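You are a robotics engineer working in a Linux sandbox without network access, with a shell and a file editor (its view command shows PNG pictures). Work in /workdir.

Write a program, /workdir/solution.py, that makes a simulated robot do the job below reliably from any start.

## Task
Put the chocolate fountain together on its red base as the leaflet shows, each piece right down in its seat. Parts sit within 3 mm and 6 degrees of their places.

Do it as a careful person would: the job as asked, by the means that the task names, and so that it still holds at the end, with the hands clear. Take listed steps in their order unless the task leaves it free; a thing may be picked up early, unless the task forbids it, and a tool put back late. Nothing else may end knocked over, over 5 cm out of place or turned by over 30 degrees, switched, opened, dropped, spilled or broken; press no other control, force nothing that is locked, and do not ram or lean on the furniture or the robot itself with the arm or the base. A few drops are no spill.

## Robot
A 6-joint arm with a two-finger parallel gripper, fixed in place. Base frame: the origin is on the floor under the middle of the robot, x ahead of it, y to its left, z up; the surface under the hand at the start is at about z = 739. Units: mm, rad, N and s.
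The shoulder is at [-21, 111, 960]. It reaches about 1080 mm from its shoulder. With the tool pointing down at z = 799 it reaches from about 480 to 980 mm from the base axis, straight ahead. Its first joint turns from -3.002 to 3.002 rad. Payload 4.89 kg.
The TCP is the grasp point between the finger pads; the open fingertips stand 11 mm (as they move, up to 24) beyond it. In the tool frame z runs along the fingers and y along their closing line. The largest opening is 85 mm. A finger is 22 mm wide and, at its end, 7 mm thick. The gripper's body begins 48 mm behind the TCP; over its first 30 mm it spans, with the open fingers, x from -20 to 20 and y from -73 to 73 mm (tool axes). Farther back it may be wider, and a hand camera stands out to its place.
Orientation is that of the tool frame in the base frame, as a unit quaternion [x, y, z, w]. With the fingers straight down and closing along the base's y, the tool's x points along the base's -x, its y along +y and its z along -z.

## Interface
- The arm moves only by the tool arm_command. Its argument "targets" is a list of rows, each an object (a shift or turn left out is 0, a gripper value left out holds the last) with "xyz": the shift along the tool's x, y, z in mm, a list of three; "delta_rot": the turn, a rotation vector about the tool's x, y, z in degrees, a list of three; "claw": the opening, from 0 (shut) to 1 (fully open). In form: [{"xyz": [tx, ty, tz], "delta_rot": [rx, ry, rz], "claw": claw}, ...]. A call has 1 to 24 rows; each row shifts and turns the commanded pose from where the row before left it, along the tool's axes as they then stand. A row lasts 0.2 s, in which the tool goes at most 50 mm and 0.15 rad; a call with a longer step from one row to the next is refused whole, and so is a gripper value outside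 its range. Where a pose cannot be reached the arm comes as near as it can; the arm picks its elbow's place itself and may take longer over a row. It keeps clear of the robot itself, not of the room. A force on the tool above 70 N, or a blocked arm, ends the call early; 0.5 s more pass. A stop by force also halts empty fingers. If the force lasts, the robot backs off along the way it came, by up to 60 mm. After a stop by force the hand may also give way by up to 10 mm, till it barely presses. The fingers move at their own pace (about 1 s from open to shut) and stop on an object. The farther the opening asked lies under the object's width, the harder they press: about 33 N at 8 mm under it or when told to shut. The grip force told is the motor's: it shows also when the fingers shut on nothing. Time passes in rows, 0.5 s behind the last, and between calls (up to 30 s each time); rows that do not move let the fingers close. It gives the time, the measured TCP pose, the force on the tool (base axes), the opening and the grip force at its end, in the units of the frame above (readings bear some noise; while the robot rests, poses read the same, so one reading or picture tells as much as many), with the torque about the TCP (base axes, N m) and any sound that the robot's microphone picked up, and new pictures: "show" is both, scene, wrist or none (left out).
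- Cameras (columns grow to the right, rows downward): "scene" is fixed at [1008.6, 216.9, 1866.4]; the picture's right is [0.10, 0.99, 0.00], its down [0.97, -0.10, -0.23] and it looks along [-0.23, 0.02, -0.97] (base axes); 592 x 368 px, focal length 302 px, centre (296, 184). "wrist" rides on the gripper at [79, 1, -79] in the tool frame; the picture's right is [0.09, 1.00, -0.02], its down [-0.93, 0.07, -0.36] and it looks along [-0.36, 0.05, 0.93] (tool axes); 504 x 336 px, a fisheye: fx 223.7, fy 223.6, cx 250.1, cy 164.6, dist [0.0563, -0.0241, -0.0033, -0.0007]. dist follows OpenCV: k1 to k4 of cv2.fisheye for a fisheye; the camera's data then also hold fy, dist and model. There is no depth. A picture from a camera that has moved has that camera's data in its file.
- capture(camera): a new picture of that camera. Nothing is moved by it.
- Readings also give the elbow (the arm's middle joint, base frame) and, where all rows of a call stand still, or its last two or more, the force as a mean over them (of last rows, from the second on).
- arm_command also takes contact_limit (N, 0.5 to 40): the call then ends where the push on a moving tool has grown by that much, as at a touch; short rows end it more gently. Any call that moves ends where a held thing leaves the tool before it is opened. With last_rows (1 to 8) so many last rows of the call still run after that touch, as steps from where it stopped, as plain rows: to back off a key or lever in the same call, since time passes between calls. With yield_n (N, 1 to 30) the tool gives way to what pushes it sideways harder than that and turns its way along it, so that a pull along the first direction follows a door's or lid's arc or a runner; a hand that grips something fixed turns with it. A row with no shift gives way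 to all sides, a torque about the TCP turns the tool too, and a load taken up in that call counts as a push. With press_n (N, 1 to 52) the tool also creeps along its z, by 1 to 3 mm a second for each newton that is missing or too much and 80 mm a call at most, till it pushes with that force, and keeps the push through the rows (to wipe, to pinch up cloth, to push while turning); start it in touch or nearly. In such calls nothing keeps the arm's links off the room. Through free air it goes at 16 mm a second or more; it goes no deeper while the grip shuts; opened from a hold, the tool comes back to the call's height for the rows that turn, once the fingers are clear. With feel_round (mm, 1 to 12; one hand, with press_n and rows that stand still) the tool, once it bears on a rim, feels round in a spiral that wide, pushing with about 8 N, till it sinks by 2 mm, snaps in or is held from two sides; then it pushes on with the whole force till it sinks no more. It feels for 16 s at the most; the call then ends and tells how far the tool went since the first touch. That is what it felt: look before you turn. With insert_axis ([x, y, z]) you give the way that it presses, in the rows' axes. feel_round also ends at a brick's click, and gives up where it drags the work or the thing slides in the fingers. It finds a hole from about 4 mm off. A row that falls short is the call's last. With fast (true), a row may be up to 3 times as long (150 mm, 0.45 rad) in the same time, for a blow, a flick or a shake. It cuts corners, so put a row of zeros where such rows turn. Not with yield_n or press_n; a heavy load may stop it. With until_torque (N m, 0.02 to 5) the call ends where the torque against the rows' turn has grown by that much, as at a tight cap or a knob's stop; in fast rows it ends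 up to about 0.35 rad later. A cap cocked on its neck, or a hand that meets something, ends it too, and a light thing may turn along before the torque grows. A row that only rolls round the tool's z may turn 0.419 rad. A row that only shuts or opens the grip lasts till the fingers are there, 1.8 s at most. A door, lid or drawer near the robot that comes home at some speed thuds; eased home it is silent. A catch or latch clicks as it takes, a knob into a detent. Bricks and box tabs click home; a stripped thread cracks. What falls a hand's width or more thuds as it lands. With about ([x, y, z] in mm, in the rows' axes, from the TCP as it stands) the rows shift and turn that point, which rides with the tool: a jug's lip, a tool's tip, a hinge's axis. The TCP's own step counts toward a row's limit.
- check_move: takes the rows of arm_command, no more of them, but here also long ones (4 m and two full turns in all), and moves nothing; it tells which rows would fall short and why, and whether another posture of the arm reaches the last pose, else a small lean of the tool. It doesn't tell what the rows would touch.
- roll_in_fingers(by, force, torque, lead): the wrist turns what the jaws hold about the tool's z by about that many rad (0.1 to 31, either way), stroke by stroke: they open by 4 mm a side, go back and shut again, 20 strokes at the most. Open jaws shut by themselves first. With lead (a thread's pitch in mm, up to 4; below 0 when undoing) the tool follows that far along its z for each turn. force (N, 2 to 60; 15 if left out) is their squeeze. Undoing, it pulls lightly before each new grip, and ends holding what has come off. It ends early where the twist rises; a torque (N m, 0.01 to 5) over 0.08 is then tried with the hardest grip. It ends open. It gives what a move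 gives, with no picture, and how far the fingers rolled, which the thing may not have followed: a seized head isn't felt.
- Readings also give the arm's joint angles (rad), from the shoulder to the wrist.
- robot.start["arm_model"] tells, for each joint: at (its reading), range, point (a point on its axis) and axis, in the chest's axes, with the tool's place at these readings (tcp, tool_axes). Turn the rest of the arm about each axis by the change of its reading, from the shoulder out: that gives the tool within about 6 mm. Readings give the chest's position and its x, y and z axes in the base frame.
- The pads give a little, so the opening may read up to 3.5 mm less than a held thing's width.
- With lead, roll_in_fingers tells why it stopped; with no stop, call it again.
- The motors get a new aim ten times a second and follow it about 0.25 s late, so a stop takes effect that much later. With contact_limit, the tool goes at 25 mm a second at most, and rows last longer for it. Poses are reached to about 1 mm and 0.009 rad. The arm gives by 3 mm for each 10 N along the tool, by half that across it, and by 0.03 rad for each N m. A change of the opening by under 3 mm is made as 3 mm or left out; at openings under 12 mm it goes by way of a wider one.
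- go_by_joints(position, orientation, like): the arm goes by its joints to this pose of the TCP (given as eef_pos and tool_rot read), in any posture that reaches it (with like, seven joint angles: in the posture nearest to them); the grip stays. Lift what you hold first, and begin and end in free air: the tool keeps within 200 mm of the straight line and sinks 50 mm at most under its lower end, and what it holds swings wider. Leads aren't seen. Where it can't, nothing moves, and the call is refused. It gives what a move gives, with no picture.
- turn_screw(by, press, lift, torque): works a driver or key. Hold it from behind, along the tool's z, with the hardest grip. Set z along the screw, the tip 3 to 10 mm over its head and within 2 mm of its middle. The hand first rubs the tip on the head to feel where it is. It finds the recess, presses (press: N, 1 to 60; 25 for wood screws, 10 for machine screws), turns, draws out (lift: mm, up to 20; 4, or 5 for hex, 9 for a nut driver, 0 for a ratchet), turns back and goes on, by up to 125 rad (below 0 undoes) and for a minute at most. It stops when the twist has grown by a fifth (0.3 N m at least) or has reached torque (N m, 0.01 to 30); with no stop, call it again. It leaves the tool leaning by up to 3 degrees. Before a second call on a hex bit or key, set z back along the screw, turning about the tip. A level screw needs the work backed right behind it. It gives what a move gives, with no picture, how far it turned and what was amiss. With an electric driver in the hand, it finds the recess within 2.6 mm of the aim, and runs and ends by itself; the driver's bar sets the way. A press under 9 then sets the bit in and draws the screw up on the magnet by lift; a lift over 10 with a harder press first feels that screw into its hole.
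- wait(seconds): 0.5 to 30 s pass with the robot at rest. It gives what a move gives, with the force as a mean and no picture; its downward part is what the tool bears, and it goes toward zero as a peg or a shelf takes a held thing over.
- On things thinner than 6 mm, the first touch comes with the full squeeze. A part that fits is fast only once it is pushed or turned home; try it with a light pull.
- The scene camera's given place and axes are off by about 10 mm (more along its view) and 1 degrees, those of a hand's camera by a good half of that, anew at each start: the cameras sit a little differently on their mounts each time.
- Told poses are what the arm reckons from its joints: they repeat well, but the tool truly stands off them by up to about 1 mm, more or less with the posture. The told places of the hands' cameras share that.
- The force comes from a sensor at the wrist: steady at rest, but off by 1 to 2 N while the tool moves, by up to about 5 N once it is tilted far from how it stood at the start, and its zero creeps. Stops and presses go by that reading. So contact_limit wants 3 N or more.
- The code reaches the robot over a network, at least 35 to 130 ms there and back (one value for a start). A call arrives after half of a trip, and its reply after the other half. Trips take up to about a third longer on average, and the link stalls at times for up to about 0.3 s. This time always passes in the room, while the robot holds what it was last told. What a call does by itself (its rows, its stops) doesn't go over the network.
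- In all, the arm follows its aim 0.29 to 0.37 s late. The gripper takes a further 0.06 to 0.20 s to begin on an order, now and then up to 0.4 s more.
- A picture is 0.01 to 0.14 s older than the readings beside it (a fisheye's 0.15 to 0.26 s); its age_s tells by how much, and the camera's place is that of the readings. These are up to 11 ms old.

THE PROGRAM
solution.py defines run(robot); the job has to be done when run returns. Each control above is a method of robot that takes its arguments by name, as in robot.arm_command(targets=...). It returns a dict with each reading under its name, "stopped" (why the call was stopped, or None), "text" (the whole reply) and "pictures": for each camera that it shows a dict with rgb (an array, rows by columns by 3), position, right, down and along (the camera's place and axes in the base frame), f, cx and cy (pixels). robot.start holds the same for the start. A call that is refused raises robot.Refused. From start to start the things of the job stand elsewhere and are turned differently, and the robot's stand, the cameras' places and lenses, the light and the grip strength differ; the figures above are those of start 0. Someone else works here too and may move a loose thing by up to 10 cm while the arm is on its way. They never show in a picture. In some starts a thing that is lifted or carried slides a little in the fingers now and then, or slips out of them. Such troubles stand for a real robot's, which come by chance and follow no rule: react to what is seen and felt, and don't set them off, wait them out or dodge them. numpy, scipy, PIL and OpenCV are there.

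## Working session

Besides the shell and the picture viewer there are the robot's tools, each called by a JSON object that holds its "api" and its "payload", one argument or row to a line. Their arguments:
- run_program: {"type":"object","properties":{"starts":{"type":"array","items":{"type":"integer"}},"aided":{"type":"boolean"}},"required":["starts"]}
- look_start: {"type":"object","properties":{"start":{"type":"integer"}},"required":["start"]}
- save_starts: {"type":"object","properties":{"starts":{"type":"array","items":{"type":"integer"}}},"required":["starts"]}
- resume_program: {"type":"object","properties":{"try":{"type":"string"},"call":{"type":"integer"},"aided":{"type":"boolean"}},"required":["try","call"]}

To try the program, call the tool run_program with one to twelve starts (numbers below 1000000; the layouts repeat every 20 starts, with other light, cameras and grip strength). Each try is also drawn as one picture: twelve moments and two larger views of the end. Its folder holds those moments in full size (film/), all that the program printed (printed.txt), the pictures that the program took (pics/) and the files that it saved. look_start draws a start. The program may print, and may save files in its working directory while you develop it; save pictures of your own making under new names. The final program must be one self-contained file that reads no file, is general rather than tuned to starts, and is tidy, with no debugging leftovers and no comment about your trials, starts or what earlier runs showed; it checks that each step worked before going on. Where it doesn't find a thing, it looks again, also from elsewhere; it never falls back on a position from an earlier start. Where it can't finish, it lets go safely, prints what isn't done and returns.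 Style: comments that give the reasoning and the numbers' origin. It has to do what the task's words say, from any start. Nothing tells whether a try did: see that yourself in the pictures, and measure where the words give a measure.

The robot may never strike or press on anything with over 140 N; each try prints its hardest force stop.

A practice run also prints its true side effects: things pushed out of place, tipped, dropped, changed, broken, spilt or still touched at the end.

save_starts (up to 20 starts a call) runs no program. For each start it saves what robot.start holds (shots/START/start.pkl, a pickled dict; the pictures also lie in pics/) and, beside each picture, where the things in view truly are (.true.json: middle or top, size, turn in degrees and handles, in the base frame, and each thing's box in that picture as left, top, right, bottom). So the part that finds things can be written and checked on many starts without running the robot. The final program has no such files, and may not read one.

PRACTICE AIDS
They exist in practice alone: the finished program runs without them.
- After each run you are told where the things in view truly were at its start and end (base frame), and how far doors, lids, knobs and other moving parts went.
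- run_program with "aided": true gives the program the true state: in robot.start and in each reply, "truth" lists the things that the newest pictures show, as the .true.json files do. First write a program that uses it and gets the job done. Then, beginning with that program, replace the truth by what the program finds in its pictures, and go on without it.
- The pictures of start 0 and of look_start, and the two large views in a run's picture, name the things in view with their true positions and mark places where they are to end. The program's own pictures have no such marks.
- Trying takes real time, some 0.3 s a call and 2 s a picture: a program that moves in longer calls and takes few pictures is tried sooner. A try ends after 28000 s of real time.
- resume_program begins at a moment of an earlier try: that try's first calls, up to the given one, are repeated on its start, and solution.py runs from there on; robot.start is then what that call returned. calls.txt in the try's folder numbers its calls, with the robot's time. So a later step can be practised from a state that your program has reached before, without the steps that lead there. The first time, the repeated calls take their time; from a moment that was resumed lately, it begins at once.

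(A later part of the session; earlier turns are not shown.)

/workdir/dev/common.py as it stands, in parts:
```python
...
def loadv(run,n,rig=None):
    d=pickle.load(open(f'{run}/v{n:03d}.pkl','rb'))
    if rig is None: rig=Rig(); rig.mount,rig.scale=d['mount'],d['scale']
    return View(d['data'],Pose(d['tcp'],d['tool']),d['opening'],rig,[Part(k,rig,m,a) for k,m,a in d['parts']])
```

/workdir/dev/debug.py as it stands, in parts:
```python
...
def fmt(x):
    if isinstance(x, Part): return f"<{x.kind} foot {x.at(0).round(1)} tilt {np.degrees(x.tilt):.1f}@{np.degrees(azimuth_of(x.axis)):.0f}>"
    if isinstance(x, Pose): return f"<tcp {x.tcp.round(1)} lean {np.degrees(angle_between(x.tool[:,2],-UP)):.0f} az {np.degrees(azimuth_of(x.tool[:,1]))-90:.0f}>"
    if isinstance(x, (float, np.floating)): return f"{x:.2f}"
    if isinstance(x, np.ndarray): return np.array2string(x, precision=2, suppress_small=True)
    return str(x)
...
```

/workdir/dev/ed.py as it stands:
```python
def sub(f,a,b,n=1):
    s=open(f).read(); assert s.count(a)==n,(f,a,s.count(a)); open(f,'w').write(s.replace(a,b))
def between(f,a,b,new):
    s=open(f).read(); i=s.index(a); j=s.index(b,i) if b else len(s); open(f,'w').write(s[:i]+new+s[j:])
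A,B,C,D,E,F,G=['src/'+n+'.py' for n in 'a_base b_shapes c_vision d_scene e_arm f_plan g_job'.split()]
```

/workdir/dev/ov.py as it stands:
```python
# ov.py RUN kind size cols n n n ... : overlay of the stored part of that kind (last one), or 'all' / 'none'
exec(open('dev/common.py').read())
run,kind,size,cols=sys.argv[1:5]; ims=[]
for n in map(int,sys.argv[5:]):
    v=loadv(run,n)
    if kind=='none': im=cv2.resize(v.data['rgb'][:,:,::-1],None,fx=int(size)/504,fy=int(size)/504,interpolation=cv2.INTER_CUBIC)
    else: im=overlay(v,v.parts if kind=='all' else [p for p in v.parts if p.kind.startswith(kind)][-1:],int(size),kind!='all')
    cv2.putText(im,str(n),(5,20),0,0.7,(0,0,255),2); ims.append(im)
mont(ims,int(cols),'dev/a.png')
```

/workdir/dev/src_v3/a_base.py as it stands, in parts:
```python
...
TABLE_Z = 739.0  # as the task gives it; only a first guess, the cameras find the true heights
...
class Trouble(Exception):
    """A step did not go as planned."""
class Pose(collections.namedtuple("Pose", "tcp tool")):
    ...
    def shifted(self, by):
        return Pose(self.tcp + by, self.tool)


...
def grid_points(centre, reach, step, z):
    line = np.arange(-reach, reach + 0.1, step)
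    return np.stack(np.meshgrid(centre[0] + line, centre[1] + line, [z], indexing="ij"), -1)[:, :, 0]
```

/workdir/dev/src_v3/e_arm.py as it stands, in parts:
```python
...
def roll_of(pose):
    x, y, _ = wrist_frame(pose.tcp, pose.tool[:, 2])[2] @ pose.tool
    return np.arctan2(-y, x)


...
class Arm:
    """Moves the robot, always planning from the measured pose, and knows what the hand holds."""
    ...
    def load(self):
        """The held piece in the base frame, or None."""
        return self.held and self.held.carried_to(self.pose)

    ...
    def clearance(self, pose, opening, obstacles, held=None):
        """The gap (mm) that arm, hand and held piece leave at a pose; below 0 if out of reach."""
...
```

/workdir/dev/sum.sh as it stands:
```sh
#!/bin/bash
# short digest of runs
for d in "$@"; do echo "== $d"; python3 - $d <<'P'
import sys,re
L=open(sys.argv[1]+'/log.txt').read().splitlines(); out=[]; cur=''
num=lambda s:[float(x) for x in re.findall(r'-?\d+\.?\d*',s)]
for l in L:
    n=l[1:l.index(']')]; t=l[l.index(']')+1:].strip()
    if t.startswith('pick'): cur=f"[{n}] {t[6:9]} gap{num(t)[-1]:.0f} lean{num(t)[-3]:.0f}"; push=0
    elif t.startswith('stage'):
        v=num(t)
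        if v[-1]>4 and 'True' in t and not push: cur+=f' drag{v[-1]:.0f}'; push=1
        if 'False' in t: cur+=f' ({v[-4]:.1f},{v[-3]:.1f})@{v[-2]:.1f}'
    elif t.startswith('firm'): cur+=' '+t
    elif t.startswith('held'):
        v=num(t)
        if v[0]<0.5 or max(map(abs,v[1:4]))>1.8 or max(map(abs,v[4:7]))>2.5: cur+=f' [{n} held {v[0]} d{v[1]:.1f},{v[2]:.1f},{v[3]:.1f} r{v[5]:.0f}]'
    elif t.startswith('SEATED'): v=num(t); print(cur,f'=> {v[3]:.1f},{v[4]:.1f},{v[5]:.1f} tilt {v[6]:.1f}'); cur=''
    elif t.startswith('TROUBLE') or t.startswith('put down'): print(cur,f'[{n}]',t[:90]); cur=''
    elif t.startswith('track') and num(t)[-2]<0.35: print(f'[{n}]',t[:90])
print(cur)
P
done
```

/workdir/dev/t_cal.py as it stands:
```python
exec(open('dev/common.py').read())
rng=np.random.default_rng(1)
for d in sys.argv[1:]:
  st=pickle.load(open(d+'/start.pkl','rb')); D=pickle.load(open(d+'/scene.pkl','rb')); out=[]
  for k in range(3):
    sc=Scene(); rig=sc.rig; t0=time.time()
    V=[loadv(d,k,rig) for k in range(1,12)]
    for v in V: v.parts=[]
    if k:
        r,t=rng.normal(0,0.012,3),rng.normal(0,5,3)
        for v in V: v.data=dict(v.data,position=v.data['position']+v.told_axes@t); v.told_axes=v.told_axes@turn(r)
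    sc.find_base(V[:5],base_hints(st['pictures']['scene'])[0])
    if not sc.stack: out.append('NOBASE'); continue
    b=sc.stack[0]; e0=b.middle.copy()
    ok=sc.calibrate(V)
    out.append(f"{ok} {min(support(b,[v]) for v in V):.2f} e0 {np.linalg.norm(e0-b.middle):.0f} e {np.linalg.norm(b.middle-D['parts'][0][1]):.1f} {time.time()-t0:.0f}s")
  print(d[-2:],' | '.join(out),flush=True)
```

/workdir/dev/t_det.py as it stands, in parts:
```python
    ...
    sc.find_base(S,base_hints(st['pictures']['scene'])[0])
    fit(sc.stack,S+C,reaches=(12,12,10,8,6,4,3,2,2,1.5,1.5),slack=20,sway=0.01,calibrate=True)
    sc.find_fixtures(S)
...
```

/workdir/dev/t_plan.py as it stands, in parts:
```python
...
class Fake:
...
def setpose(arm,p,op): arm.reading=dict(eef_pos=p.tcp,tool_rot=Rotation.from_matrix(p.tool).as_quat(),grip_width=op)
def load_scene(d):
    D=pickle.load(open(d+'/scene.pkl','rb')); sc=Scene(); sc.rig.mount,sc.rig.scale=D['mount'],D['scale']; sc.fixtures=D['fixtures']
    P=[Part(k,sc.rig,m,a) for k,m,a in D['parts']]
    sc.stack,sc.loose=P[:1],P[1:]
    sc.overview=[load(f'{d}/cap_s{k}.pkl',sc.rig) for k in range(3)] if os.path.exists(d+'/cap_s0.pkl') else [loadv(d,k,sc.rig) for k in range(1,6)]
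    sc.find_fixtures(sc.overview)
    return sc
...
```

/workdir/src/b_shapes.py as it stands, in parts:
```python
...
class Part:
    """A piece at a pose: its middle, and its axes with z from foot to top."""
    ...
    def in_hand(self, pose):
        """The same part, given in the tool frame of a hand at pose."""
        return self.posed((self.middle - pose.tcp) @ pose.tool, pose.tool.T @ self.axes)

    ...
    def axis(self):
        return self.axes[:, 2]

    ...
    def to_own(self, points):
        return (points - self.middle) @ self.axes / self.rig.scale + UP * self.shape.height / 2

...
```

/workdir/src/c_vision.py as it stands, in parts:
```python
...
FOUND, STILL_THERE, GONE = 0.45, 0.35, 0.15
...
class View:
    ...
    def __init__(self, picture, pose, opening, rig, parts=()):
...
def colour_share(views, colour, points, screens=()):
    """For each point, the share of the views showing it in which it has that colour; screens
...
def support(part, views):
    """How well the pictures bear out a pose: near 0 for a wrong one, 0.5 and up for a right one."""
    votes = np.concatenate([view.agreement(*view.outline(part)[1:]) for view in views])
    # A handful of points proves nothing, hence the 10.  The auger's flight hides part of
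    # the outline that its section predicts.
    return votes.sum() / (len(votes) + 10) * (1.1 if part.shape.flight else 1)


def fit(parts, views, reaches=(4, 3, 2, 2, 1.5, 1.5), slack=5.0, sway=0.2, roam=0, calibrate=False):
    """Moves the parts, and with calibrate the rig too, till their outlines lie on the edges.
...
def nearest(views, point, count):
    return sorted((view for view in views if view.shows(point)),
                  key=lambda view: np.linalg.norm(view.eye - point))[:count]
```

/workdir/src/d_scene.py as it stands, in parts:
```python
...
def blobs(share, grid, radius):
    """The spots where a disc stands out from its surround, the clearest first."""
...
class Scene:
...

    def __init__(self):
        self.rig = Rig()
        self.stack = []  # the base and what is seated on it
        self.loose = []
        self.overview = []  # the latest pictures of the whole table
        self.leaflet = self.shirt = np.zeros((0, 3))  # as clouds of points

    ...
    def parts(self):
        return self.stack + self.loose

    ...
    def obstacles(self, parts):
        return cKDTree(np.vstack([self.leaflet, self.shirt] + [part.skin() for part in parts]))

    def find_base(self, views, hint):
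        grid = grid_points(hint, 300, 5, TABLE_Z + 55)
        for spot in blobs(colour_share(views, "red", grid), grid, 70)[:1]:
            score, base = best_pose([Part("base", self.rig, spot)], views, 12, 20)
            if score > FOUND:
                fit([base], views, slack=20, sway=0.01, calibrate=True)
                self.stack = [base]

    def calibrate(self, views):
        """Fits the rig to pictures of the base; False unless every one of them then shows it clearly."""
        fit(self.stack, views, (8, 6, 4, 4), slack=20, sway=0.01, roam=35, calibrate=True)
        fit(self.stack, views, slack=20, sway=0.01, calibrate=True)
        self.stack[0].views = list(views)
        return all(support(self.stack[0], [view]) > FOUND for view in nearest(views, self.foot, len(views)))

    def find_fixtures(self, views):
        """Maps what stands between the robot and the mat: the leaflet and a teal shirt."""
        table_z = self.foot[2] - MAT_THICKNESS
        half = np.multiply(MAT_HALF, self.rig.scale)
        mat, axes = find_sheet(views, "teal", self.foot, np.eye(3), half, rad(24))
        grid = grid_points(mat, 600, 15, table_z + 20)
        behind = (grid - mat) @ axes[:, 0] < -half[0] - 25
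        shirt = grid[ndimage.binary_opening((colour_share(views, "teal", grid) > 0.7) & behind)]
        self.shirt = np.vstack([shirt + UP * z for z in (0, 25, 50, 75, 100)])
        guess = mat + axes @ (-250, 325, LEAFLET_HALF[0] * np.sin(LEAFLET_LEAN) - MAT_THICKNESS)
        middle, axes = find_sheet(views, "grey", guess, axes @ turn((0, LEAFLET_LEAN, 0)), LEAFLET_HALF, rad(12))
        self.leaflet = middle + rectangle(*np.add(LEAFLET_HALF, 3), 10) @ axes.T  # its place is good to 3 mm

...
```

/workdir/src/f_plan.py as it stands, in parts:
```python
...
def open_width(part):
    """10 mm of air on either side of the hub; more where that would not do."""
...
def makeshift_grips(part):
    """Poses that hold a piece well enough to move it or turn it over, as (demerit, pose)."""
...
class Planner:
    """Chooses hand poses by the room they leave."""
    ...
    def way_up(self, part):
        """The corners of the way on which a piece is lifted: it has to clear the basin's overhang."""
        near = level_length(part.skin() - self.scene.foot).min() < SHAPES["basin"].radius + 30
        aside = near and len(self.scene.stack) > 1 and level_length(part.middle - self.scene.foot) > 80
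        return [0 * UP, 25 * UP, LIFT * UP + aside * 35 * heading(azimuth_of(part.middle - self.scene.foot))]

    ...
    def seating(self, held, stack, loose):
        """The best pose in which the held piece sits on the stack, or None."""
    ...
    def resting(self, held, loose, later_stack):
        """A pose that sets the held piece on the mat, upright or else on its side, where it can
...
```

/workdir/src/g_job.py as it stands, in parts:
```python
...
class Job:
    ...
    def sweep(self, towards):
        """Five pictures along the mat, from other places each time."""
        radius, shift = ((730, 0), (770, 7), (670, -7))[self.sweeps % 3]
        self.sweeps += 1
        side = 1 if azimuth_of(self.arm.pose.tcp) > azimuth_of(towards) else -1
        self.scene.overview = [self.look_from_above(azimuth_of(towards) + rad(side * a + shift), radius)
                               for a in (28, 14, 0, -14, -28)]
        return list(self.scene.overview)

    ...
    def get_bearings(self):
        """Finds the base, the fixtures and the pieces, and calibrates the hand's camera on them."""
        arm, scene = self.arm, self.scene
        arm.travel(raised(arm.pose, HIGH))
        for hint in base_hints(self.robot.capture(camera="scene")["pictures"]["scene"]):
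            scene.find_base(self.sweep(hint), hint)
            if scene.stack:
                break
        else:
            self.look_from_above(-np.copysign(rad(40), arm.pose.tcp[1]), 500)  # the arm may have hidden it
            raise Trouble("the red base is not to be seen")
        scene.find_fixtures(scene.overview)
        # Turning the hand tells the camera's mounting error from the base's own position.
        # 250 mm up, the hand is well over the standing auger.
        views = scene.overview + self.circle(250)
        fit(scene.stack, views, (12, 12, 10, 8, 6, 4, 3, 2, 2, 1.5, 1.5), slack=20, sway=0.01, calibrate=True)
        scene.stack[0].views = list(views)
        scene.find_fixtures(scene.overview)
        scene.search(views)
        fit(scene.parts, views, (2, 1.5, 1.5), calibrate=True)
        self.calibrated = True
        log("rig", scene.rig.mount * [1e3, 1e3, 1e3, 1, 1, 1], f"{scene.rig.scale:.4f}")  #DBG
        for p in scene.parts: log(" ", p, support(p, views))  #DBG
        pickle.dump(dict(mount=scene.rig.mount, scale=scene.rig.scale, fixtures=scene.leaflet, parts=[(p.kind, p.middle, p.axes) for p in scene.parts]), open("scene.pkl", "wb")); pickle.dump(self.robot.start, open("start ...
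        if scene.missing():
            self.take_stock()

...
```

```bash
cd /workdir && python3 - <<'P'
exec(open('dev/ed.py').read())
between(D,"    def find_base(self","    def find_fixtures(",'''    def find_base(self, views, hint):
        """Finds the base near hint and fits the rig to it; False if more than one picture disagrees."""
        self.rig.reset()
        self.stack, self.loose = [], []
        grid = grid_points(hint, 300, 5, TABLE_Z + 55)
        for spot in blobs(colour_share(views, "red", grid), grid, 70)[:1]:
            base = Part("base", self.rig, spot)
            base.views = views = nearest(views, spot, len(views))
            if len(views) > 2:
                # With the mount's error still in, an outline is off by up to some 25 px.
                fit([base], views, (8, 6, 4, 4), slack=20, sway=0.01, roam=35, calibrate=True)
                fit([base], views, slack=20, sway=0.01, calibrate=True)
                if sum(support(base, [view]) < FOUND for view in views) < 2:
                    self.stack = [base]
        return bool(self.stack)

''')
sub(B,'''    def __init__(self):
        self.mount = np.zeros(6)
        self.scale = 1.0
''','''    def __init__(self):
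        self.reset()

    def reset(self):
        self.mount, self.scale = np.zeros(6), 1.0
''')
between(G,"            scene.find_base(self.sweep(hint), hint)","        else:\n            self.look_from","""            if scene.find_base(self.sweep(hint), hint):
                break
""")
between(G,"        fit(scene.stack, views, (12","        scene.find_fixtures(scene.overview)\n        scene.search","""        if not scene.find_base(views, scene.foot):
            raise Trouble("the pictures of the base do not agree")
""")
s=open('dev/t_cal.py').read().replace("ok=sc.calibrate(V)","ok=sc.find_base(V,sc.foot); b=sc.stack[0]"); open('dev/t_cal.py','w').write(s)
s=open('dev/t_det.py').read().replace("fit(sc.stack,S+C,reaches=(12,12,10,8,6,4,3,2,2,1.5,1.5),slack=20,sway=0.01,calibrate=True)","sc.find_base(S+C,sc.foot)"); open('dev/t_det.py','w').write(s)
P
(python3 dev/t_cal.py runs/021_* runs/020_* > dev/o1.txt & python3 dev/t_cal.py runs/016_* runs/017_* > dev/o2.txt; wait); cat dev/o1.txt dev/o2.txt | grep -c "True.*True.*True";  cat dev/o1.txt dev/o2.txt | grep -v "True.*True.*True"; grep -E "^(41|70)" dev/o?.txt; dev/sum.sh runs/021_start61 runs/021_start62 | cut -c1-260; grep INJ runs/021_start6[128]/log.txt
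```

```text
28
dev/o1.txt:70 True 0.74 e0 24 e 16.1 3s | True 0.74 e0 26 e 16.1 3s | True 0.74 e0 22 e 16.1 3s
dev/o2.txt:41 True 0.77 e0 17 e 0.2 3s | True 0.77 e0 21 e 0.2 3s | True 0.77 e0 15 e 0.2 3s
== runs/021_start61
[12] bas gap37 lean25 (0.3,0.1)@0.6 => 0.1,0.1,0.4 tilt 0.2
[24] aug gap60 lean42 [29] TROUBLE the auger slipped out of the fingers
[35] aug gap60 lean42 (-0.1,0.5)@-0.7 => -0.2,0.5,-0.9 tilt 0.4
[47] col gap33 lean40 [52] TROUBLE the column piece slipped out of the fingers
[69] col gap7 lean26 [70] TROUBLE the column piece does not lie as it was seen before
[76] col gap60 lean42 drag15 (0.1,0.3)@-0.7 => 1.7,0.4,-1.5 tilt 2.5
[90] lar gap41 lean42 [95] TROUBLE the large tier slipped out of the fingers
[106] lar gap51 lean45 (-1.1,-0.1)@1.3 => -1.1,-0.3,1.4 tilt 0.3
[120] col gap49 lean56 [121] TROUBLE the column piece does not lie as it was seen before
 [121] TROUBLE there is no clear way for the arm
[127] col gap51 lean44 [132] TROUBLE the column piece slipped out of the fingers
[138] col gap60 lean51 drag20 (-0.1,0.3)@-0.5 => -1.0,0.2,-0.2 tilt 1.0
[152] med gap7 lean38 [157] TROUBLE the medium tier slipped out of the fingers
[163] med gap19 lean39 (-0.6,-0.1)@0.3 => -0.8,0.2,0.4 tilt 0.6
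[177] col gap7 lean20 [179] TROUBLE the column piece does not lie as it was seen before
[185] col gap5 lean20 [188] TROUBLE the column piece does not lie as it was seen before
[194] col gap5 lean20 [197] TROUBLE the column piece does not lie as it was seen before

== runs/021_start62
[12] bas gap39 lean25 (0.3,-0.2)@0.2 => 0.3,0.1,0.4 tilt 0.1
[24] aug gap52 lean42 [29] TROUBLE the auger slipped out of the fingers
[35] aug gap48 lean42 (-0.6,-0.2)@-0.8 => -0.4,-0.2,-1.2 tilt 0.4
[47] col gap49 lean42 [52] TROUBLE the column piece slipped out of the fingers
[58] col gap36 lean28 drag18 (0.2,0.7)@-0.7 [69 held 0.0 d0.0,0.0,0.0 r-0] [69] TROUBLE the column piece has turned in the fingers
[77] col gap12 lean42 [78] TROUBLE the column piece does not lie as it was seen before
[84] col gap29 lean42 [88] TROUBLE the column piece slipped out of the fingers
[94] col gap30 lean40 drag21 [103 held 0.23 d-0.1,-0.0,-0.1 r-0] [103] TROUBLE the column piece has turned in the fingers
[122] col gap5 lean41 [123] TROUBLE the column piece does not lie as it was seen before
[140] col gap20 lean42 drag25 [149 held 0.07 d0.2,0.1,0.0 r0] [149] TROUBLE the column piece has turned in the fingers
 [167] TROUBLE the column piece is not to be seen
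 [183] TROUBLE the column piece is not to be seen
 [199] TROUBLE the column piece is not to be seen

runs/021_start61/log.txt:[29] INJECT <auger foot [580.8 120.1 824.1] tilt 0.6@21>
runs/021_start61/log.txt:[52] INJECT <column piece foot [805.8 330.5 947.8] tilt 0.5@93>
runs/021_start61/log.txt:[95] INJECT <large tier foot [625.  386.  943.4] tilt 0.1@86>
runs/021_start61/log.txt:[132] INJECT <column piece foot [731.5  21.6 825.7] tilt 1.3@63>
runs/021_start61/log.txt:[157] INJECT <medium tier foot [849.7 365.5 843.8] tilt 8.9@-43>
runs/021_start62/log.txt:[29] INJECT <auger foot [643.7  79.7 829.5] tilt 0.4@65>
runs/021_start62/log.txt:[52] INJECT <column piece foot [ 760.  -148.9  829.6] tilt 3.7@51>
runs/021_start68/log.txt:[38] INJECT <auger foot [643.9  96.3 881.4] tilt 0.9@89>
```

```bash
cd /workdir && grep -v -e cand runs/021_start62/log.txt | sed -n '/^\[57\]/,/^\[77\]/p' | cut -c1-170; python3 dev/ov.py runs/021_start62 none 520 3 62 66 67 68 69 70 71 103 149
```

```text
[57]   stock <column piece foot [ 877.9 -256.   747.6] tilt 2.3@-36>
[57]   stock <crown foot [ 880.7 -166.8  748. ] tilt 1.6@-64>
[57]   stock <column piece foot [ 744.2 -152.9  777.8] tilt 90.1@-161>
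[57]   stock <column piece foot [962.8 444.1 746.7] tilt 4.0@-131>
[57]   stock <large tier foot [718.7 218.2 759.6] tilt 0.1@142>
[57]   stock <small tier foot [ 617.8 -193.2  759.1] tilt 0.0@175>
[57]   stock <medium tier foot [885.6 276.  759.1] tilt 0.7@82>
[58] pick <column piece foot [ 744.2 -152.9  777.8] tilt 90.1@-161> <tcp [ 712.  -163.9  788.3] lean 28 az -161> gap 36.05
[59]   seen <column piece foot [ 744.3 -153.1  777.9] tilt 90.8@-161> 0.66
[60]   seen <column piece foot [ 744.3 -153.3  778. ] tilt 91.3@-161> 0.69
[61]   seen <column piece foot [ 744.5 -153.5  778.5] tilt 91.2@-161> 0.65
[62]   held 0.65 d [ 0.17 -0.33  0.03] rot [ 0.01  0.08 -0.03] <column piece foot [ 744.5 -153.3  778.5] tilt 91.3@-161> w 36.30 F [0.48, 0.17, 0.69]
[63]   held 0.71 d [ 0.07 -0.11 -0.2 ] rot [ 0.02  0.1  -0.03] <column piece foot [ 744.4 -152.8  849.3] tilt 91.4@-161> w 36.30 F [0.38, 0.09, -0.51]
[64]   held 0.73 d [ 0.34 -0.11  0.14] rot [ 0.01  0.05 -0.02] <column piece foot [ 803.3   48.5 1028.5] tilt 0.2@-148> w 36.30 F [-1.47, -2.5, -1.06]
[64]  stage 175.19 nudge [0. 0. 0.] 25 arrived True off [ -0.17   0.76 175.42] push 1.00
[65]   held 0.70 d [-0.17 -0.07 -0.11] rot [-0.01  0.04  0.02] <column piece foot [ 804.    49.2 1009.7] tilt 0.2@-143> w 36.30 F [-1.18, -2.38, -0.38]
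[65]  stage 160.19 nudge [0. 0. 0.] 25 arrived True off [ -0.2   -0.52 160.67] push 1.20
[66]   held 0.70 d [-0.08  0.11 -0.13] rot [-0.01  0.04  0.03] <column piece foot [804.   47.9 994.6] tilt 0.6@-72> w 36.30 F [-1.32, -2.03, -0.36]
[66]  stage 31.00 nudge [0. 0. 0.] 25 arrived True off [ 0.63  0.24 30.73] push 17.70
[67]   held 0.68 d [ 0.14  0.23 -0.01] rot [-0.02 -0.01  0.04] <column piece foot [805.   48.6 864.5] tilt 0.6@133> w 36.30 F [-0.8, -3.22, 16.11]
[67]  stage 14.00 nudge [0. 0. 0.] 25 arrived True off [ 0.55  0.29 13.92] push 18.20
[68]   held 0.67 d [ 0.01 -0.01  0.01] rot [ 0. -0. -0.] <column piece foot [804.7  48.7 847.7] tilt 0.3@101> w 36.30 F [-0.48, -3.18, 16.73]
[68]   stopped: row 16: the force on the tool changed b <tcp [804.8  58.1 868.4] lean 62 az -96> short [-0.39 -0.39 -4.35] F [0.8, -0.9, 1.0]
[68]  stage -5 nudge [0. 0. 0.] 23.40 arrived False off [ 0.22  0.67 -0.72] push 2.40
[69]   held 0.00 d [0. 0. 0.] rot [-0. -0.  0.] <column piece foot [804.2  49.3 833.2] tilt 0.4@-81> w 36.30 F [1.95, -1.32, 1.19]
[69] TROUBLE the column piece has turned in the fingers
[71]   released <column piece foot [804.2  49.3 833.2] tilt 0.4@-81> -> 0.81 <column piece foot [804.   48.8 833.3] tilt 0.4@149>
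[76]    there? <column piece foot [804.   48.8 833.3] tilt 0.4@149> 0.35 3 [ 1.21 -0.25 -1.3 ]
[76]   stock <column piece foot [ 877.9 -256.   747.6] tilt 2.3@-36>
[76]   stock <crown foot [ 880.7 -166.8  748. ] tilt 1.6@-64>
[76]   stock <large tier foot [718.7 218.2 759.6] tilt 0.1@142>
[76]   stock <medium tier foot [885.6 276.  759.1] tilt 0.7@82>
[76]   stock <small tier foot [ 617.8 -193.2  759.1] tilt 0.0@175>
[76]   stock <column piece foot [962.8 444.1 746.7] tilt 4.0@-131>
[76]   stock <column piece foot [804.   48.8 833.3] tilt 0.4@149>
[77]    there? <column piece foot [804.   48.8 833.3] tilt 0.4@149> 0.46 1 [ 7.3   2.16 -7.02]
```

View /workdir/dev/a.png

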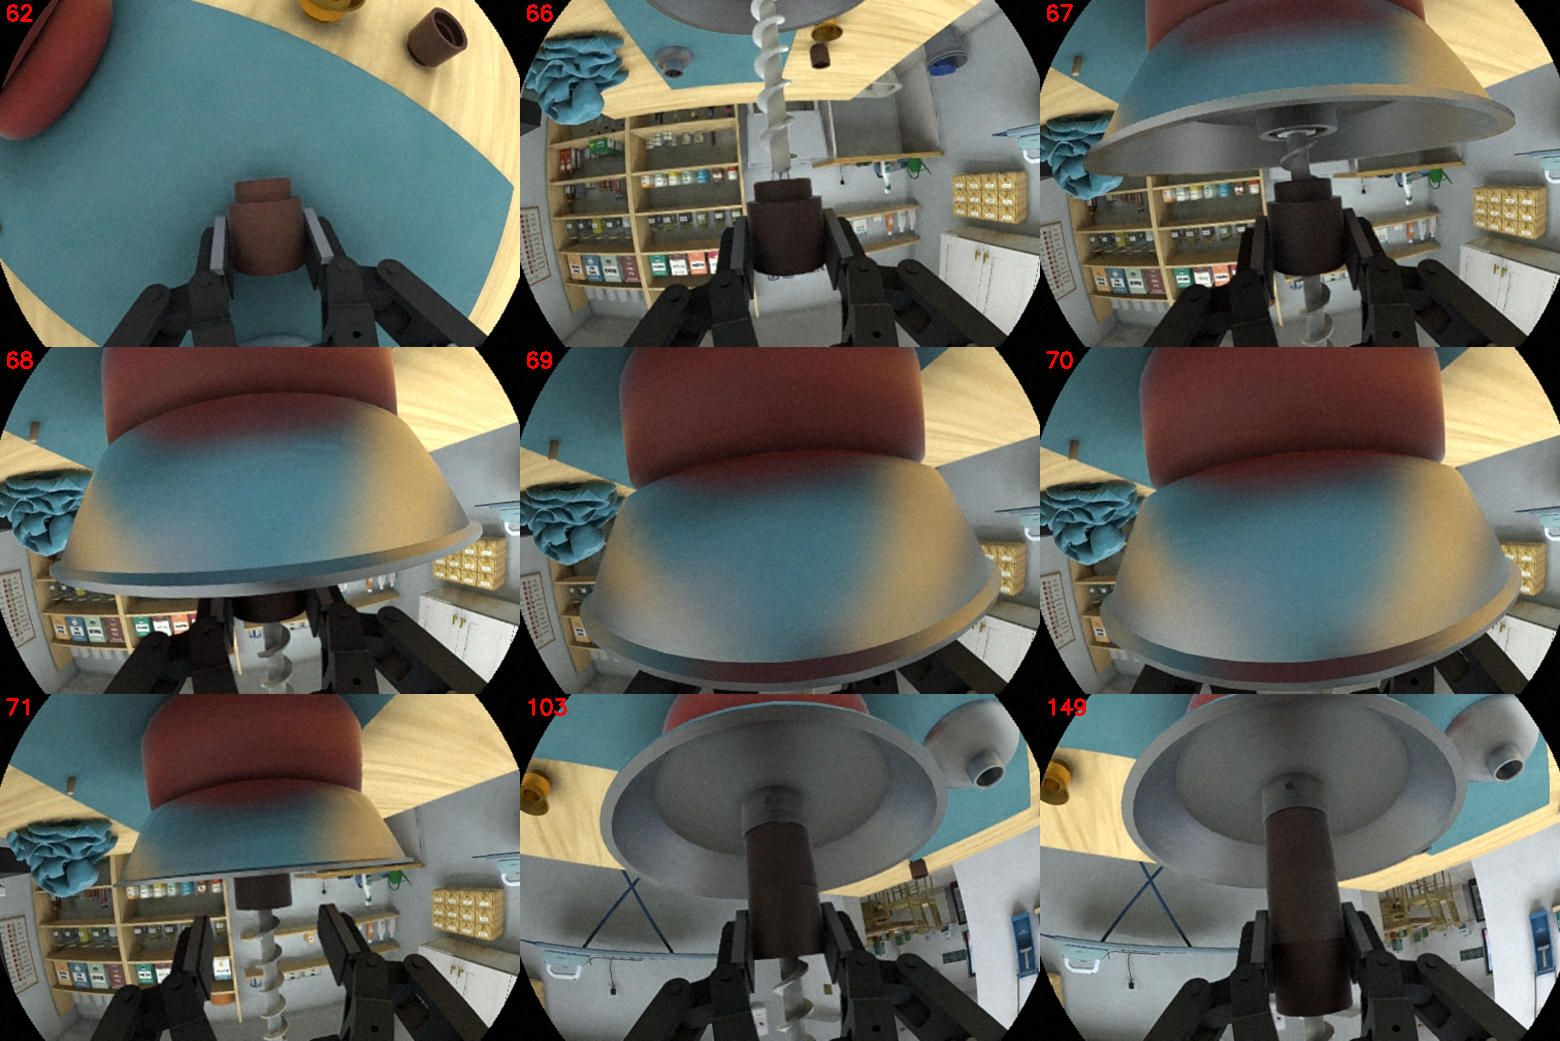

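```bash
cd /workdir && grep -v -e cand runs/021_start62/log.txt | sed -n '/^\[77\]/,/^\[84\]/p' | grep -v stock | cut -c1-170; echo;  grep -v -e cand runs/021_start61/log.txt | sed -n '/^\[52\]/,/^\[76\]/p;/^\[119\]/,/^\[127\]/p;/^\[177\]/,/^\[188\]/p' | grep -e col -e TROUB -e stopped | cut -c1-170; python3 dev/ov.py runs/021_start62 all 520 1 78; cp dev/a.png dev/b.png; python3 dev/ov.py runs/021_start61 all 520 3 70 121 178 179 188; python3 -c "
import cv2
a=cv2.imread('dev/a.png');b=cv2.imread('dev/b.png');a[-b.shape[0]:,-b.shape[1]:]=b;cv2.imwrite('dev/a.png',a)"
```

```text
[77]    there? <column piece foot [804.   48.8 833.3] tilt 0.4@149> 0.46 1 [ 7.3   2.16 -7.02]
[77] pick <column piece foot [804.   48.8 833.3] tilt 0.4@149> <tcp [795.9  50.5 871.2] lean 42 az -11> gap 11.76
[78]    there? <column piece foot [804.   48.8 833.3] tilt 0.4@149> 0.36 1 [-0.26 -0.33  1.19]
[78] TROUBLE the column piece does not lie as it was seen before
[84] pick <column piece foot [ 877.9 -256.   747.6] tilt 2.3@-36> <tcp [ 873.2 -262.3  785.6] lean 42 az 43> gap 29.11

[52]   held 0.76 d [-0.04  0.31  0.2 ] rot [-0.04  0.06  0.04] <column piece foot [870.8 479.7 812.8] tilt 0.3@-15> w 36.50 F [0.4, 0.59, 0.32]
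[52] INJECT <column piece foot [805.8 330.5 947.8] tilt 0.5@93>
[52] TROUBLE the column piece slipped out of the fingers
[68]   stock <column piece foot [727.3  25.5 801. ] tilt 175.9@2>
[68]   stock <column piece foot [796.1 -87.3 752.1] tilt 3.2@138>
[68]   stock <column piece foot [773.7 350.4 750.9] tilt 20.8@-93>
[69]    there? <column piece foot [773.7 350.4 750.9] tilt 20.8@-93> 0.40 1 [-0.66 -0.6  -0.26]
[69] pick <column piece foot [773.7 350.4 750.9] tilt 20.8@-93> <tcp [769.4 343.4 789.2] lean 26 az -64> gap 7.49
[70]    there? <column piece foot [773.7 350.4 750.9] tilt 20.8@-93> 0.20 1 [ 1.39 -1.1   4.23]
[70] TROUBLE the column piece does not lie as it was seen before
[75]   stock <column piece foot [727.3  25.5 801. ] tilt 175.9@2>
[75]   stock <column piece foot [796.1 -87.3 752.1] tilt 3.2@138>
[75]   stock <column piece foot [791.7 332.7 778.6] tilt 96.0@157>
[120]    there? <column piece foot [791.7 332.7 778.6] tilt 96.0@157> 0.42 1 [ 0.6   0.57 -2.73]
[120] pick <column piece foot [727.3  25.5 801. ] tilt 175.9@2> <tcp [738.1  20.8 790.6] lean 56 az -28> gap 49.08
[121] TROUBLE the column piece does not lie as it was seen before
[121]   stopped:  <tcp [753.2  11.3 872.6] lean 56 az -28> short [17.82 -9.62 12.39] F [-2.9, 0.7, 0.2]
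[121] TROUBLE there is no clear way for the arm
[121]   stopped:  <tcp [753.7  10.7 873.1] lean 56 az -28> short [ 32.17 -17.52  24.38] F [-2.9, 0.0, -0.3]
[126]    there? <column piece foot [791.7 332.7 778.6] tilt 96.0@157> 0.41 3 [ 0.96  0.38 -0.42]
[126]   stock <column piece foot [728.3  27.7 755. ] tilt 2.9@-58>
[126]   stock <column piece foot [791.7 332.7 778.6] tilt 96.0@157>
[177] pick <column piece foot [791.7 332.7 778.6] tilt 96.0@157> <tcp [774.2 344.8 787.7] lean 20 az -113> gap 7.01
[178]    there? <column piece foot [791.7 332.7 778.6] tilt 96.0@157> 0.50 1 [ 5.16 -2.12 -3.08]
[178]   seen <column piece foot [791.6 332.4 782.3] tilt 104.6@156> -0.00
[179]    there? <column piece foot [791.6 332.4 782.3] tilt 104.6@156> 0.24 1 [ 4.38 -3.51 -1.18]
[179] TROUBLE the column piece does not lie as it was seen before
[184]   stock <column piece foot [797.4 330.4 773.5] tilt 89.7@156>
[185] pick <column piece foot [797.4 330.4 773.5] tilt 89.7@156> <tcp [779.8 342.6 784.9] lean 20 az -114> gap 4.82
[186]   seen <column piece foot [797.5 330.4 773.6] tilt 90.1@156> 0.53
[187]   seen <column piece foot [797.5 330.6 773.8] tilt 90.4@156> 0.52
[188]    there? <column piece foot [797.5 330.6 773.8] tilt 90.4@156> 0.33 1 [-0.07  0.61  0.48]
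```

View /workdir/dev/a.png

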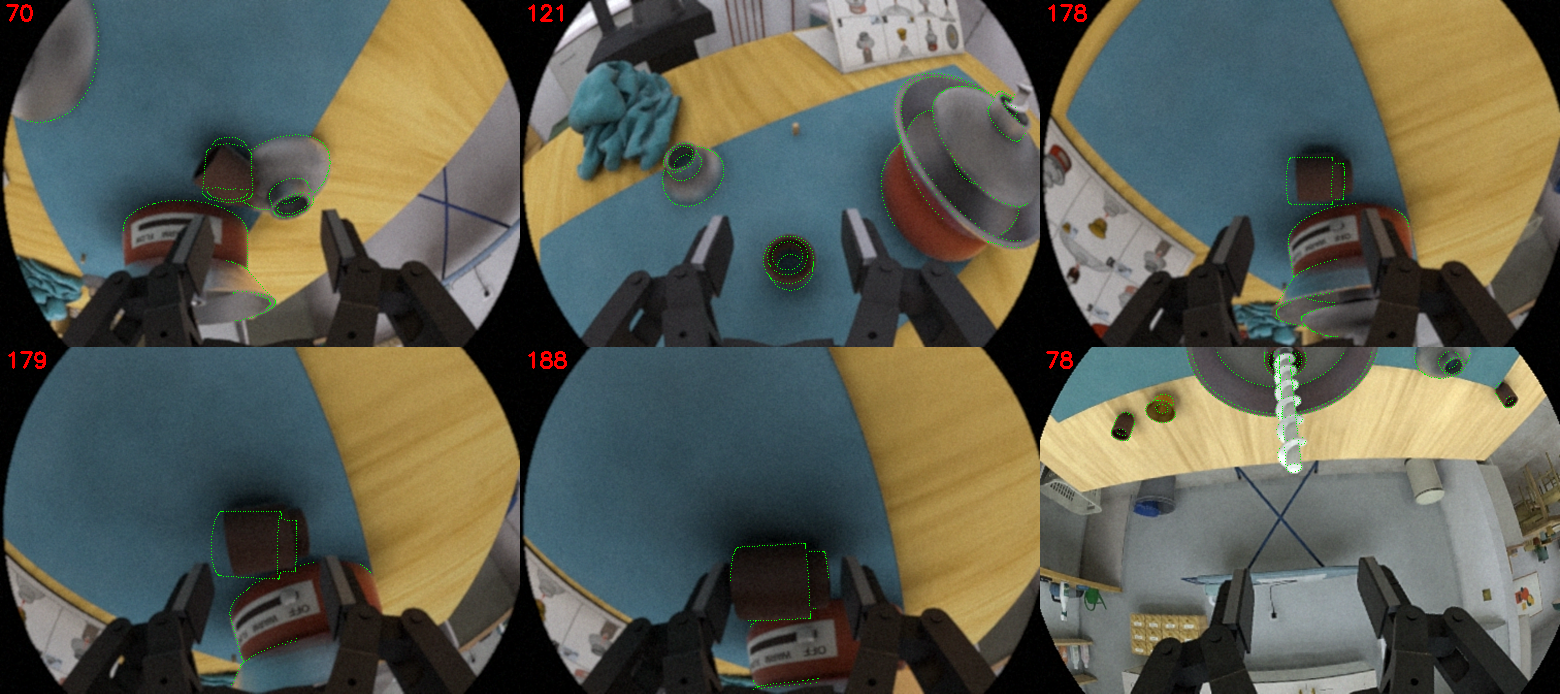

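```bash
cd /workdir && grep -e auger -e TROUB runs/021_start68/log.txt | sed -n '/INJECT/,$p' | cut -c1-170 | head -20; dev/sum.sh runs/021_start64 | cut -c1-200; grep -e INJ -e SLIP runs/021_start64/log.txt | cut -c1-120;  python3 dev/ov.py runs/021_start68 all 520 3 40 41 44
```

```text
[38] INJECT <auger foot [643.9  96.3 881.4] tilt 0.9@89>
[38] TROUBLE the auger slipped out of the fingers
[43] cand <auger foot [752.  737.9 739.9] tilt 1.3@19> 0.08 0
[43] cand <auger foot [ 883.9 -380.6  744.9] tilt 6.5@-74> 0.08 0
[43] cand <auger foot [731. 669. 741.] tilt 1.7@-121> 0.16 0
[43] cand <auger foot [721.5 133.5 816.9] tilt 1.5@150> 0.02 0
[43] cand <auger foot [646.  127.3 818.2] tilt 76.1@29> 0.67 1
[43] cand <auger foot [646.2 127.4 818.2] tilt 76.1@29> 0.68 1
[43] cand <auger foot [624.4 114.8 811.4] tilt 75.9@29> 0.55 1
[43] cand <auger foot [807.5 217.6 863.5] tilt 103.6@-151> 0.51 1
[43] cand <auger foot [619.7 112.5 810.4] tilt 76.1@29> 0.51 1
[43] cand <auger foot [829.2 229.7 870.2] tilt 104.0@-151> 0.45 1
[43] cand <auger foot [605.7 104.4 807.7] tilt 76.6@29> 0.43 1
[43] cand <auger foot [721.5 133.5 816.9] tilt 1.5@150> 0.02 1
[43]   stock <auger foot [646.2 127.4 818.2] tilt 76.1@29>
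[53] TROUBLE the hand cannot get at the auger
[58]   stock <auger foot [646.2 127.4 818.2] tilt 76.1@29>
[59] TROUBLE the hand cannot get at the auger
[64]   stock <auger foot [646.2 127.4 818.2] tilt 76.1@29>
[65] TROUBLE the hand cannot get at the auger
== runs/021_start64
[12] bas gap37 lean25 (0.1,-0.2)@0.1 => -0.2,-0.1,0.3 tilt 0.2
[24] col gap52 lean3 [28] TROUBLE the column piece slipped out of the fingers
[34] col gap37 lean17 [35] TROUBLE the column piece does not lie as it was seen before
[41] col gap31 lean0 [46] put down <tcp [ 571.5 -430.   781.3] lean 0 az -60> <column piece foot [ 559.6 -408.7  770
[50] aug gap33 lean42 [55] TROUBLE the auger slipped out of the fingers
[61] aug gap31 lean42 (-0.3,-0.2)@-0.6 => -0.2,0.2,0.2 tilt 0.2
[73] col gap33 lean41 [78] TROUBLE the column piece slipped out of the fingers
[84] col gap42 lean43 drag10 (0.3,-0.1)@-0.5 => -0.1,0.2,-0.8 tilt 1.5
[98] lar gap58 lean42 [103] TROUBLE the large tier slipped out of the fingers
[109] lar gap60 lean42 [113] TROUBLE the large tier slipped out of the fingers
[119] lar gap55 lean42 [123] TROUBLE the large tier slipped out of the fingers
[129] lar gap24 lean43 (0.2,-0.4)@0.7 => 0.2,-0.6,0.6 tilt 0.2
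[143] col gap54 lean49 [148] TROUBLE the column piece slipped out of the fingers
[154] col gap16 lean47 [159 held 0.73 d-10.7,-1.6,10.0 r-1] drag10 (0.0,-0.6)@-0.4 => 0.8,0.2,-0.5 tilt 1.4
[168] med gap34 lean31 [173] TROUBLE the medium tier slipped out of the fingers
[179] med gap49 lean39 (-0.3,-0.3)@0.5 => -0.2,-0.2,0.5 tilt 0.2
[193] col gap29 lean30 [198] put down <tcp [691.  135.4 780.2] lean 30 az 60> <column piece foot [679.3 116.  770.1] ti
[202] col gap60 lean49 [206] TROUBLE the column piece slipped out of the fingers
[212] col gap60 lean50 [217] TROUBLE the column piece slipped out of the fingers
[223] col gap12 lean49 [228] TROUBLE the column piece slipped out of the fingers
[234] col gap57 lean44 [235] TROUBLE the column piece does not lie as it was seen before
[241] col gap60 lean60 [246] put down <tcp [ 564.4 -417.3  780.3] lean 30 az -60> <column piece foot [ 559.6 -408.8  77
 [246] TROUBLE the column piece slipped out of the fingers
[252] col gap11 lean0 [256 held 0.63 d-1.0,1.5,2.1 r0] [257] put down <tcp [ 563.8 -436.2  776. ] lean 75 az -33> <column piece foot [ 567.7 -430.1  75
 [257] TROUBLE the column piece slipped out of the fingers
[263] col gap22 lean48 [268] put down <tcp [695.6 144.1 780.8] lean 66 az -30> <column piece foot [693.8 140.8 757.3] t
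[277] col gap34 lean34 drag8 (-0.1,0.6)@0.1 => -0.5,0.9,0.2 tilt 0.3
[291] sma gap29 lean42 [296] TROUBLE the small tier slipped out of the fingers
[302] sma gap31 lean11 [306 held 0.62 d-0.1,-2.5,0.5 r-0] [308 held 0.76 d-1.2,0.5,0.7 r-3] (0.1,-0.8)@0.9 => -0.1,-0.4,0.7 tilt 0.6
[316] cro gap60 lean38 [321] TROUBLE the crown slipped out of the fingers
[327] cro gap19 lean22 [331 held 0.44 d-0.1,0.3,0.2 r-0] [331] TROUBLE the crown slipped out of the fingers
[337] cro gap42 lean61 [342] put down <tcp [ 555.1 -395.   782. ] lean 40 az 30> <crown foot [ 557.2 -393.5  771.2] til
[346] cro gap47 lean38 (-0.6,0.8)@-0.3 => -0.2,0.4,-0.4 tilt 0.6

[28]   SLIP at <tcp [869.5 285.9 839.6] lean 0 az 73> 0.00 None
[55] INJECT <auger foot [ 530.6 -106.4  821.3] tilt 1.2@42>
[55]   SLIP at <tcp [ 524.9 -106.1  945.2] lean 42 az 7> 0.00 None
[78] INJECT <column piece foot [ 673.4 -287.7  821.7] tilt 2.3@40>
[78]   SLIP at <tcp [ 666.7 -286.   859.7] lean 40 az -6> 0.00 None
[103] INJECT <large tier foot [ 635.    72.7 1000.3] tilt 3.5@-76>
[103]   SLIP at <tcp [ 635.4   76.6 1046.4] lean 38 az -84> 0.00 None
[113]   SLIP at <tcp [628.4  58.1 845.8] lean 42 az -100> 14.00 stopped in row 5: the held thing left the tool; the comm
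[123]   SLIP at <tcp [632.4  56.1 850. ] lean 42 az -130> 0.00 stopped in row 6: the held thing left the tool; the comma
[148] INJECT <column piece foot [ 588.1 -361.5  823.2] tilt 47.0@-63>
[148]   SLIP at <tcp [ 594.6 -384.7  854.5] lean 23 az -40> 0.00 None
[173] INJECT <medium tier foot [825.9  27.9 947.3] tilt 0.1@148>
[173]   SLIP at <tcp [817.9  29.1 994.2] lean 42 az -11> 0.00 None
[206]   SLIP at <tcp [700.2 151.7 810.8] lean 49 az 59> 0.00 stopped in row 6: the held thing left the tool; the command
[217] INJECT <column piece foot [667.6 109.6 848.4] tilt 85.6@54>
[217]   SLIP at <tcp [689.  140.8 858.6] lean 45 az 53> 0.00 None
[228]   SLIP at <tcp [694.  100.5 921.1] lean 38 az -13> 0.00 stopped in row 23: the held thing left the tool; the comma
[246]   SLIP at <tcp [ 655.7  121.4 1024.9] lean 56 az 58> 0.00 stopped in row 22: the held thing left the tool; the com
[257]   SLIP at <tcp [ 676.3 -327.   875.6] lean 54 az -55> 9.20 stopped in row 15: the held thing left the tool; the co
[296] INJECT <small tier foot [ 519.4 -264.5  840.1] tilt 16.7@39>
[296]   SLIP at <tcp [ 524.4 -260.9  886. ] lean 25 az 41> 0.00 None
[321] INJECT <crown foot [ 686.5 -380.3  820.3] tilt 1.3@-36>
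[321]   SLIP at <tcp [ 679.2 -378.3  857.5] lean 41 az -18> 0.00 None
[331]   SLIP at <tcp [ 757.2 -310.3  847.3] lean 22 az 40> 0.00 None
```

View /workdir/dev/a.png

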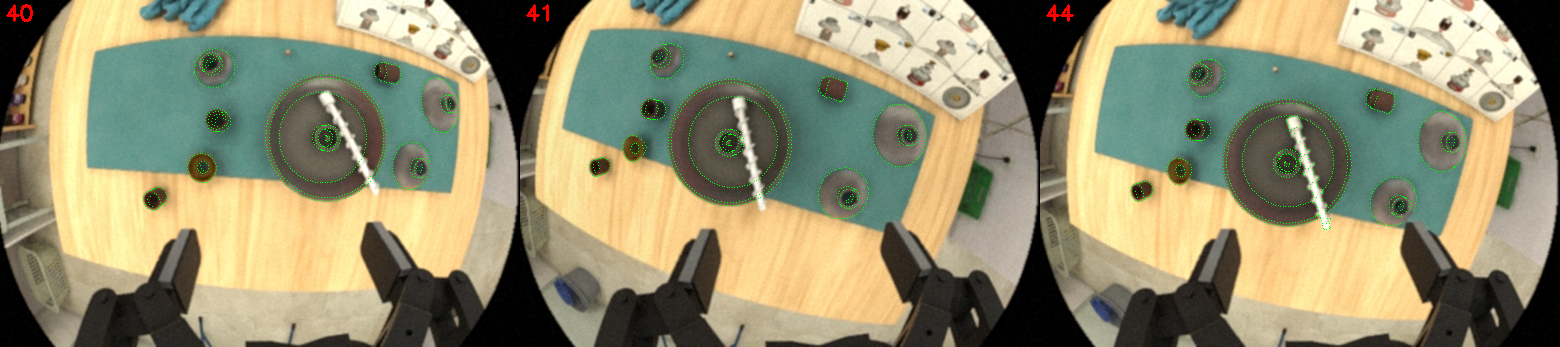

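```bash
cd /workdir && cat > dev/t_state.py <<'P'
import sys; args=sys.argv[1:]; sys.argv=['']
exec(open('dev/t_plan.py').read())
def state(d,n,k):
    sc=load_scene(d); v=loadv(d,n,sc.rig); sc.stack,sc.loose=v.parts[:k],v.parts[k:]
    arm=Arm(Fake(pickle.load(open(d+'/start.pkl','rb'))),sc); setpose(arm,v.pose,v.opening)
    return sc,arm,Planner(arm,sc)
P
cat > dev/t1.py <<'P'
exec(open('dev/t_state.py').read())
sc,arm,pl=state('runs/021_start68',59,2); sc.overview=[loadv('runs/021_start68',k,sc.rig) for k in range(54,59)]
p=[q for q in sc.loose if q.kind=='auger'][0]; others=[q for q in sc.loose if q is not p]; ob=sc.obstacles(sc.stack+others)
for dm,g in makeshift_grips(p):
    c=[arm.clearance(g.shifted(s),open_width(p),ob) for s in pl.way_up(p)]
    h=p.in_hand(g)
    if min(c)>-1 or 1: print(fmt(dm),fmt(g),np.round(c),'h%.0f'%p.to_own(g.tcp+12*g.tool[:,2])[2],'hang %.0f'%np.degrees(np.arccos(-h.axis[2])), 'roll %.2f'%roll_of(g), min(c)>3 and (fmt(pl.seating(h,sc.stack,others)), fmt(pl.resting(h,others,sc.stack))))
P
python3 dev/t1.py | head -70
```

```text
0 <tcp [754.7 188.1 857.2] lean 34 az 29> [ 0. 16. 59.] h115 hang 42 roll -0.31 False
1 <tcp [755.6 188.6 856.1] lean 42 az 29> [ 1. -1. -1.] h114 hang 34 roll -0.27 False
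2 <tcp [756.2 188.9 854.7] lean 50 az 29> [-1 -1 -1] h114 hang 26 roll -0.23 False
3 <tcp [756.2 188.9 852.1] lean 63 az 29> [-1 -1 -1] h112 hang 13 roll -0.16 False
5 <tcp [753.4 187.3 858. ] lean 26 az 29> [ 0. 16. 60.] h115 hang 50 roll -0.34 False
6 <tcp [752.2 186.7 858.4] lean 20 az 29> [ 0. 16. 60.] h114 hang 56 roll -0.37 False
7 <tcp [750.8 185.9 858.7] lean 14 az 29> [ 0. 16. 60.] h114 hang 62 roll -0.39 False
8 <tcp [749.3 185.  858.8] lean 8 az 29> [ 0. 17. 60.] h114 hang 68 roll -0.41 False
3.57 <tcp [755.9 188.8 855.4] lean 46 az 29> [-1 -1 -1] h114 hang 30 roll -0.25 False
4.57 <tcp [720.2 168.8 845.3] lean 46 az 29> [ 0. 15. 44.] h74 hang 30 roll -0.26 False
4.32 <tcp [782.8 203.8 863. ] lean 46 az 29> [-1 -1 -1] h144 hang 30 roll -0.24 False
5.57 <tcp [684.4 148.7 835.2] lean 46 az 29> [ 0.  9. 45.] h34 hang 30 roll -0.27 False
4.36 <tcp [754.2 187.8 857.5] lean 31 az 29> [ 0. 16. 60.] h115 hang 45 roll -0.32 False
5.36 <tcp [718.5 167.8 847.4] lean 31 az 29> [ 0. 16. 56.] h75 hang 45 roll -0.34 False
5.11 <tcp [781.1 202.8 865.1] lean 31 az 29> [ 0. 22. -1.] h145 hang 45 roll -0.31 False
6.36 <tcp [682.7 147.8 837.3] lean 31 az 29> [ 0.  6. 46.] h35 hang 45 roll -0.36 False
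5.14 <tcp [751.3 186.2 858.6] lean 16 az 29> [ 0. 16. 60.] h114 hang 60 roll -0.38 False
6.14 <tcp [715.5 166.2 848.5] lean 16 az 29> [ 0. 17. 57.] h74 hang 60 roll -0.41 False
5.89 <tcp [778.1 201.2 866.2] lean 16 az 29> [ 0. 23. 60.] h144 hang 60 roll -0.37 False
7.14 <tcp [679.7 146.1 838.4] lean 16 az 29> [ 0.  7. 48.] h34 hang 60 roll -0.43 False
5.93 <tcp [747.3 183.9 858.7] lean 1 az 29> [ 0. 18. 60.] h113 hang 75 roll -0.44 False
6.93 <tcp [711.5 163.9 848.6] lean 1 az 29> [ 0. 19. 58.] h73 hang 75 roll -0.46 False
6.68 <tcp [774.1 198.9 866.3] lean 1 az 29> [ 0. 25. 60.] h143 hang 75 roll -0.42 False
7.93 <tcp [675.7 143.9 838.5] lean 1 az 29> [ 0.  9. 46.] h33 hang 75 roll -0.49 False
6.71 <tcp [742.5 181.2 857.8] lean 14 az 29> [ 1. 20. 60.] h110 hang 90 roll -0.47 False
7.71 <tcp [706.7 161.2 847.7] lean 14 az 29> [ 0. 18. 58.] h70 hang 90 roll -0.50 False
7.46 <tcp [769.3 196.2 865.4] lean 14 az 29> [ 0. 22. 60.] h140 hang 90 roll -0.45 False
8.71 <tcp [670.9 141.2 837.6] lean 14 az 29> [ 0. 11. 43.] h30 hang 90 roll -0.53 False
7.50 <tcp [742.  181.  857.2] lean 29 az 29> [ 1. 19. 60.] h113 hang 105 roll -0.47 False
8.50 <tcp [706.2 161.  847.1] lean 29 az 29> [ 0. 16. 57.] h73 hang 105 roll -0.51 False
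8.25 <tcp [768.8 196.  864.8] lean 29 az 29> [ 0. 21. 60.] h143 hang 105 roll -0.45 False
9.50 <tcp [670.4 140.9 837. ] lean 29 az 29> [ 0. 11. 44.] h33 hang 105 roll -0.55 False
8.28 <tcp [741.1 180.5 855.8] lean 44 az 29> [ 1. 16. 59.] h114 hang 120 roll -0.44 False
9.28 <tcp [705.3 160.5 845.6] lean 44 az 29> [ 0. 15. 56.] h74 hang 120 roll -0.48 False
9.03 <tcp [768.  195.5 863.3] lean 44 az 29> [ 0. 21. 60.] h144 hang 120 roll -0.41 False
10.28 <tcp [669.6 140.5 835.5] lean 44 az 29> [ 0.  9. 45.] h34 hang 120 roll -0.52 False
9.07 <tcp [739.9 179.8 853.4] lean 59 az 29> [-7.  0. 38.] h115 hang 135 roll -0.36 False
10.07 <tcp [704.1 159.8 843.3] lean 59 az 29> [-21.   4.  32.] h75 hang 135 roll -0.39 False
9.82 <tcp [766.7 194.8 861. ] lean 59 az 29> [ 0. 18. 53.] h145 hang 135 roll -0.33 False
11.07 <tcp [668.3 139.7 833.2] lean 59 az 29> [-27.  -3.  41.] h35 hang 135 roll -0.44 False
```

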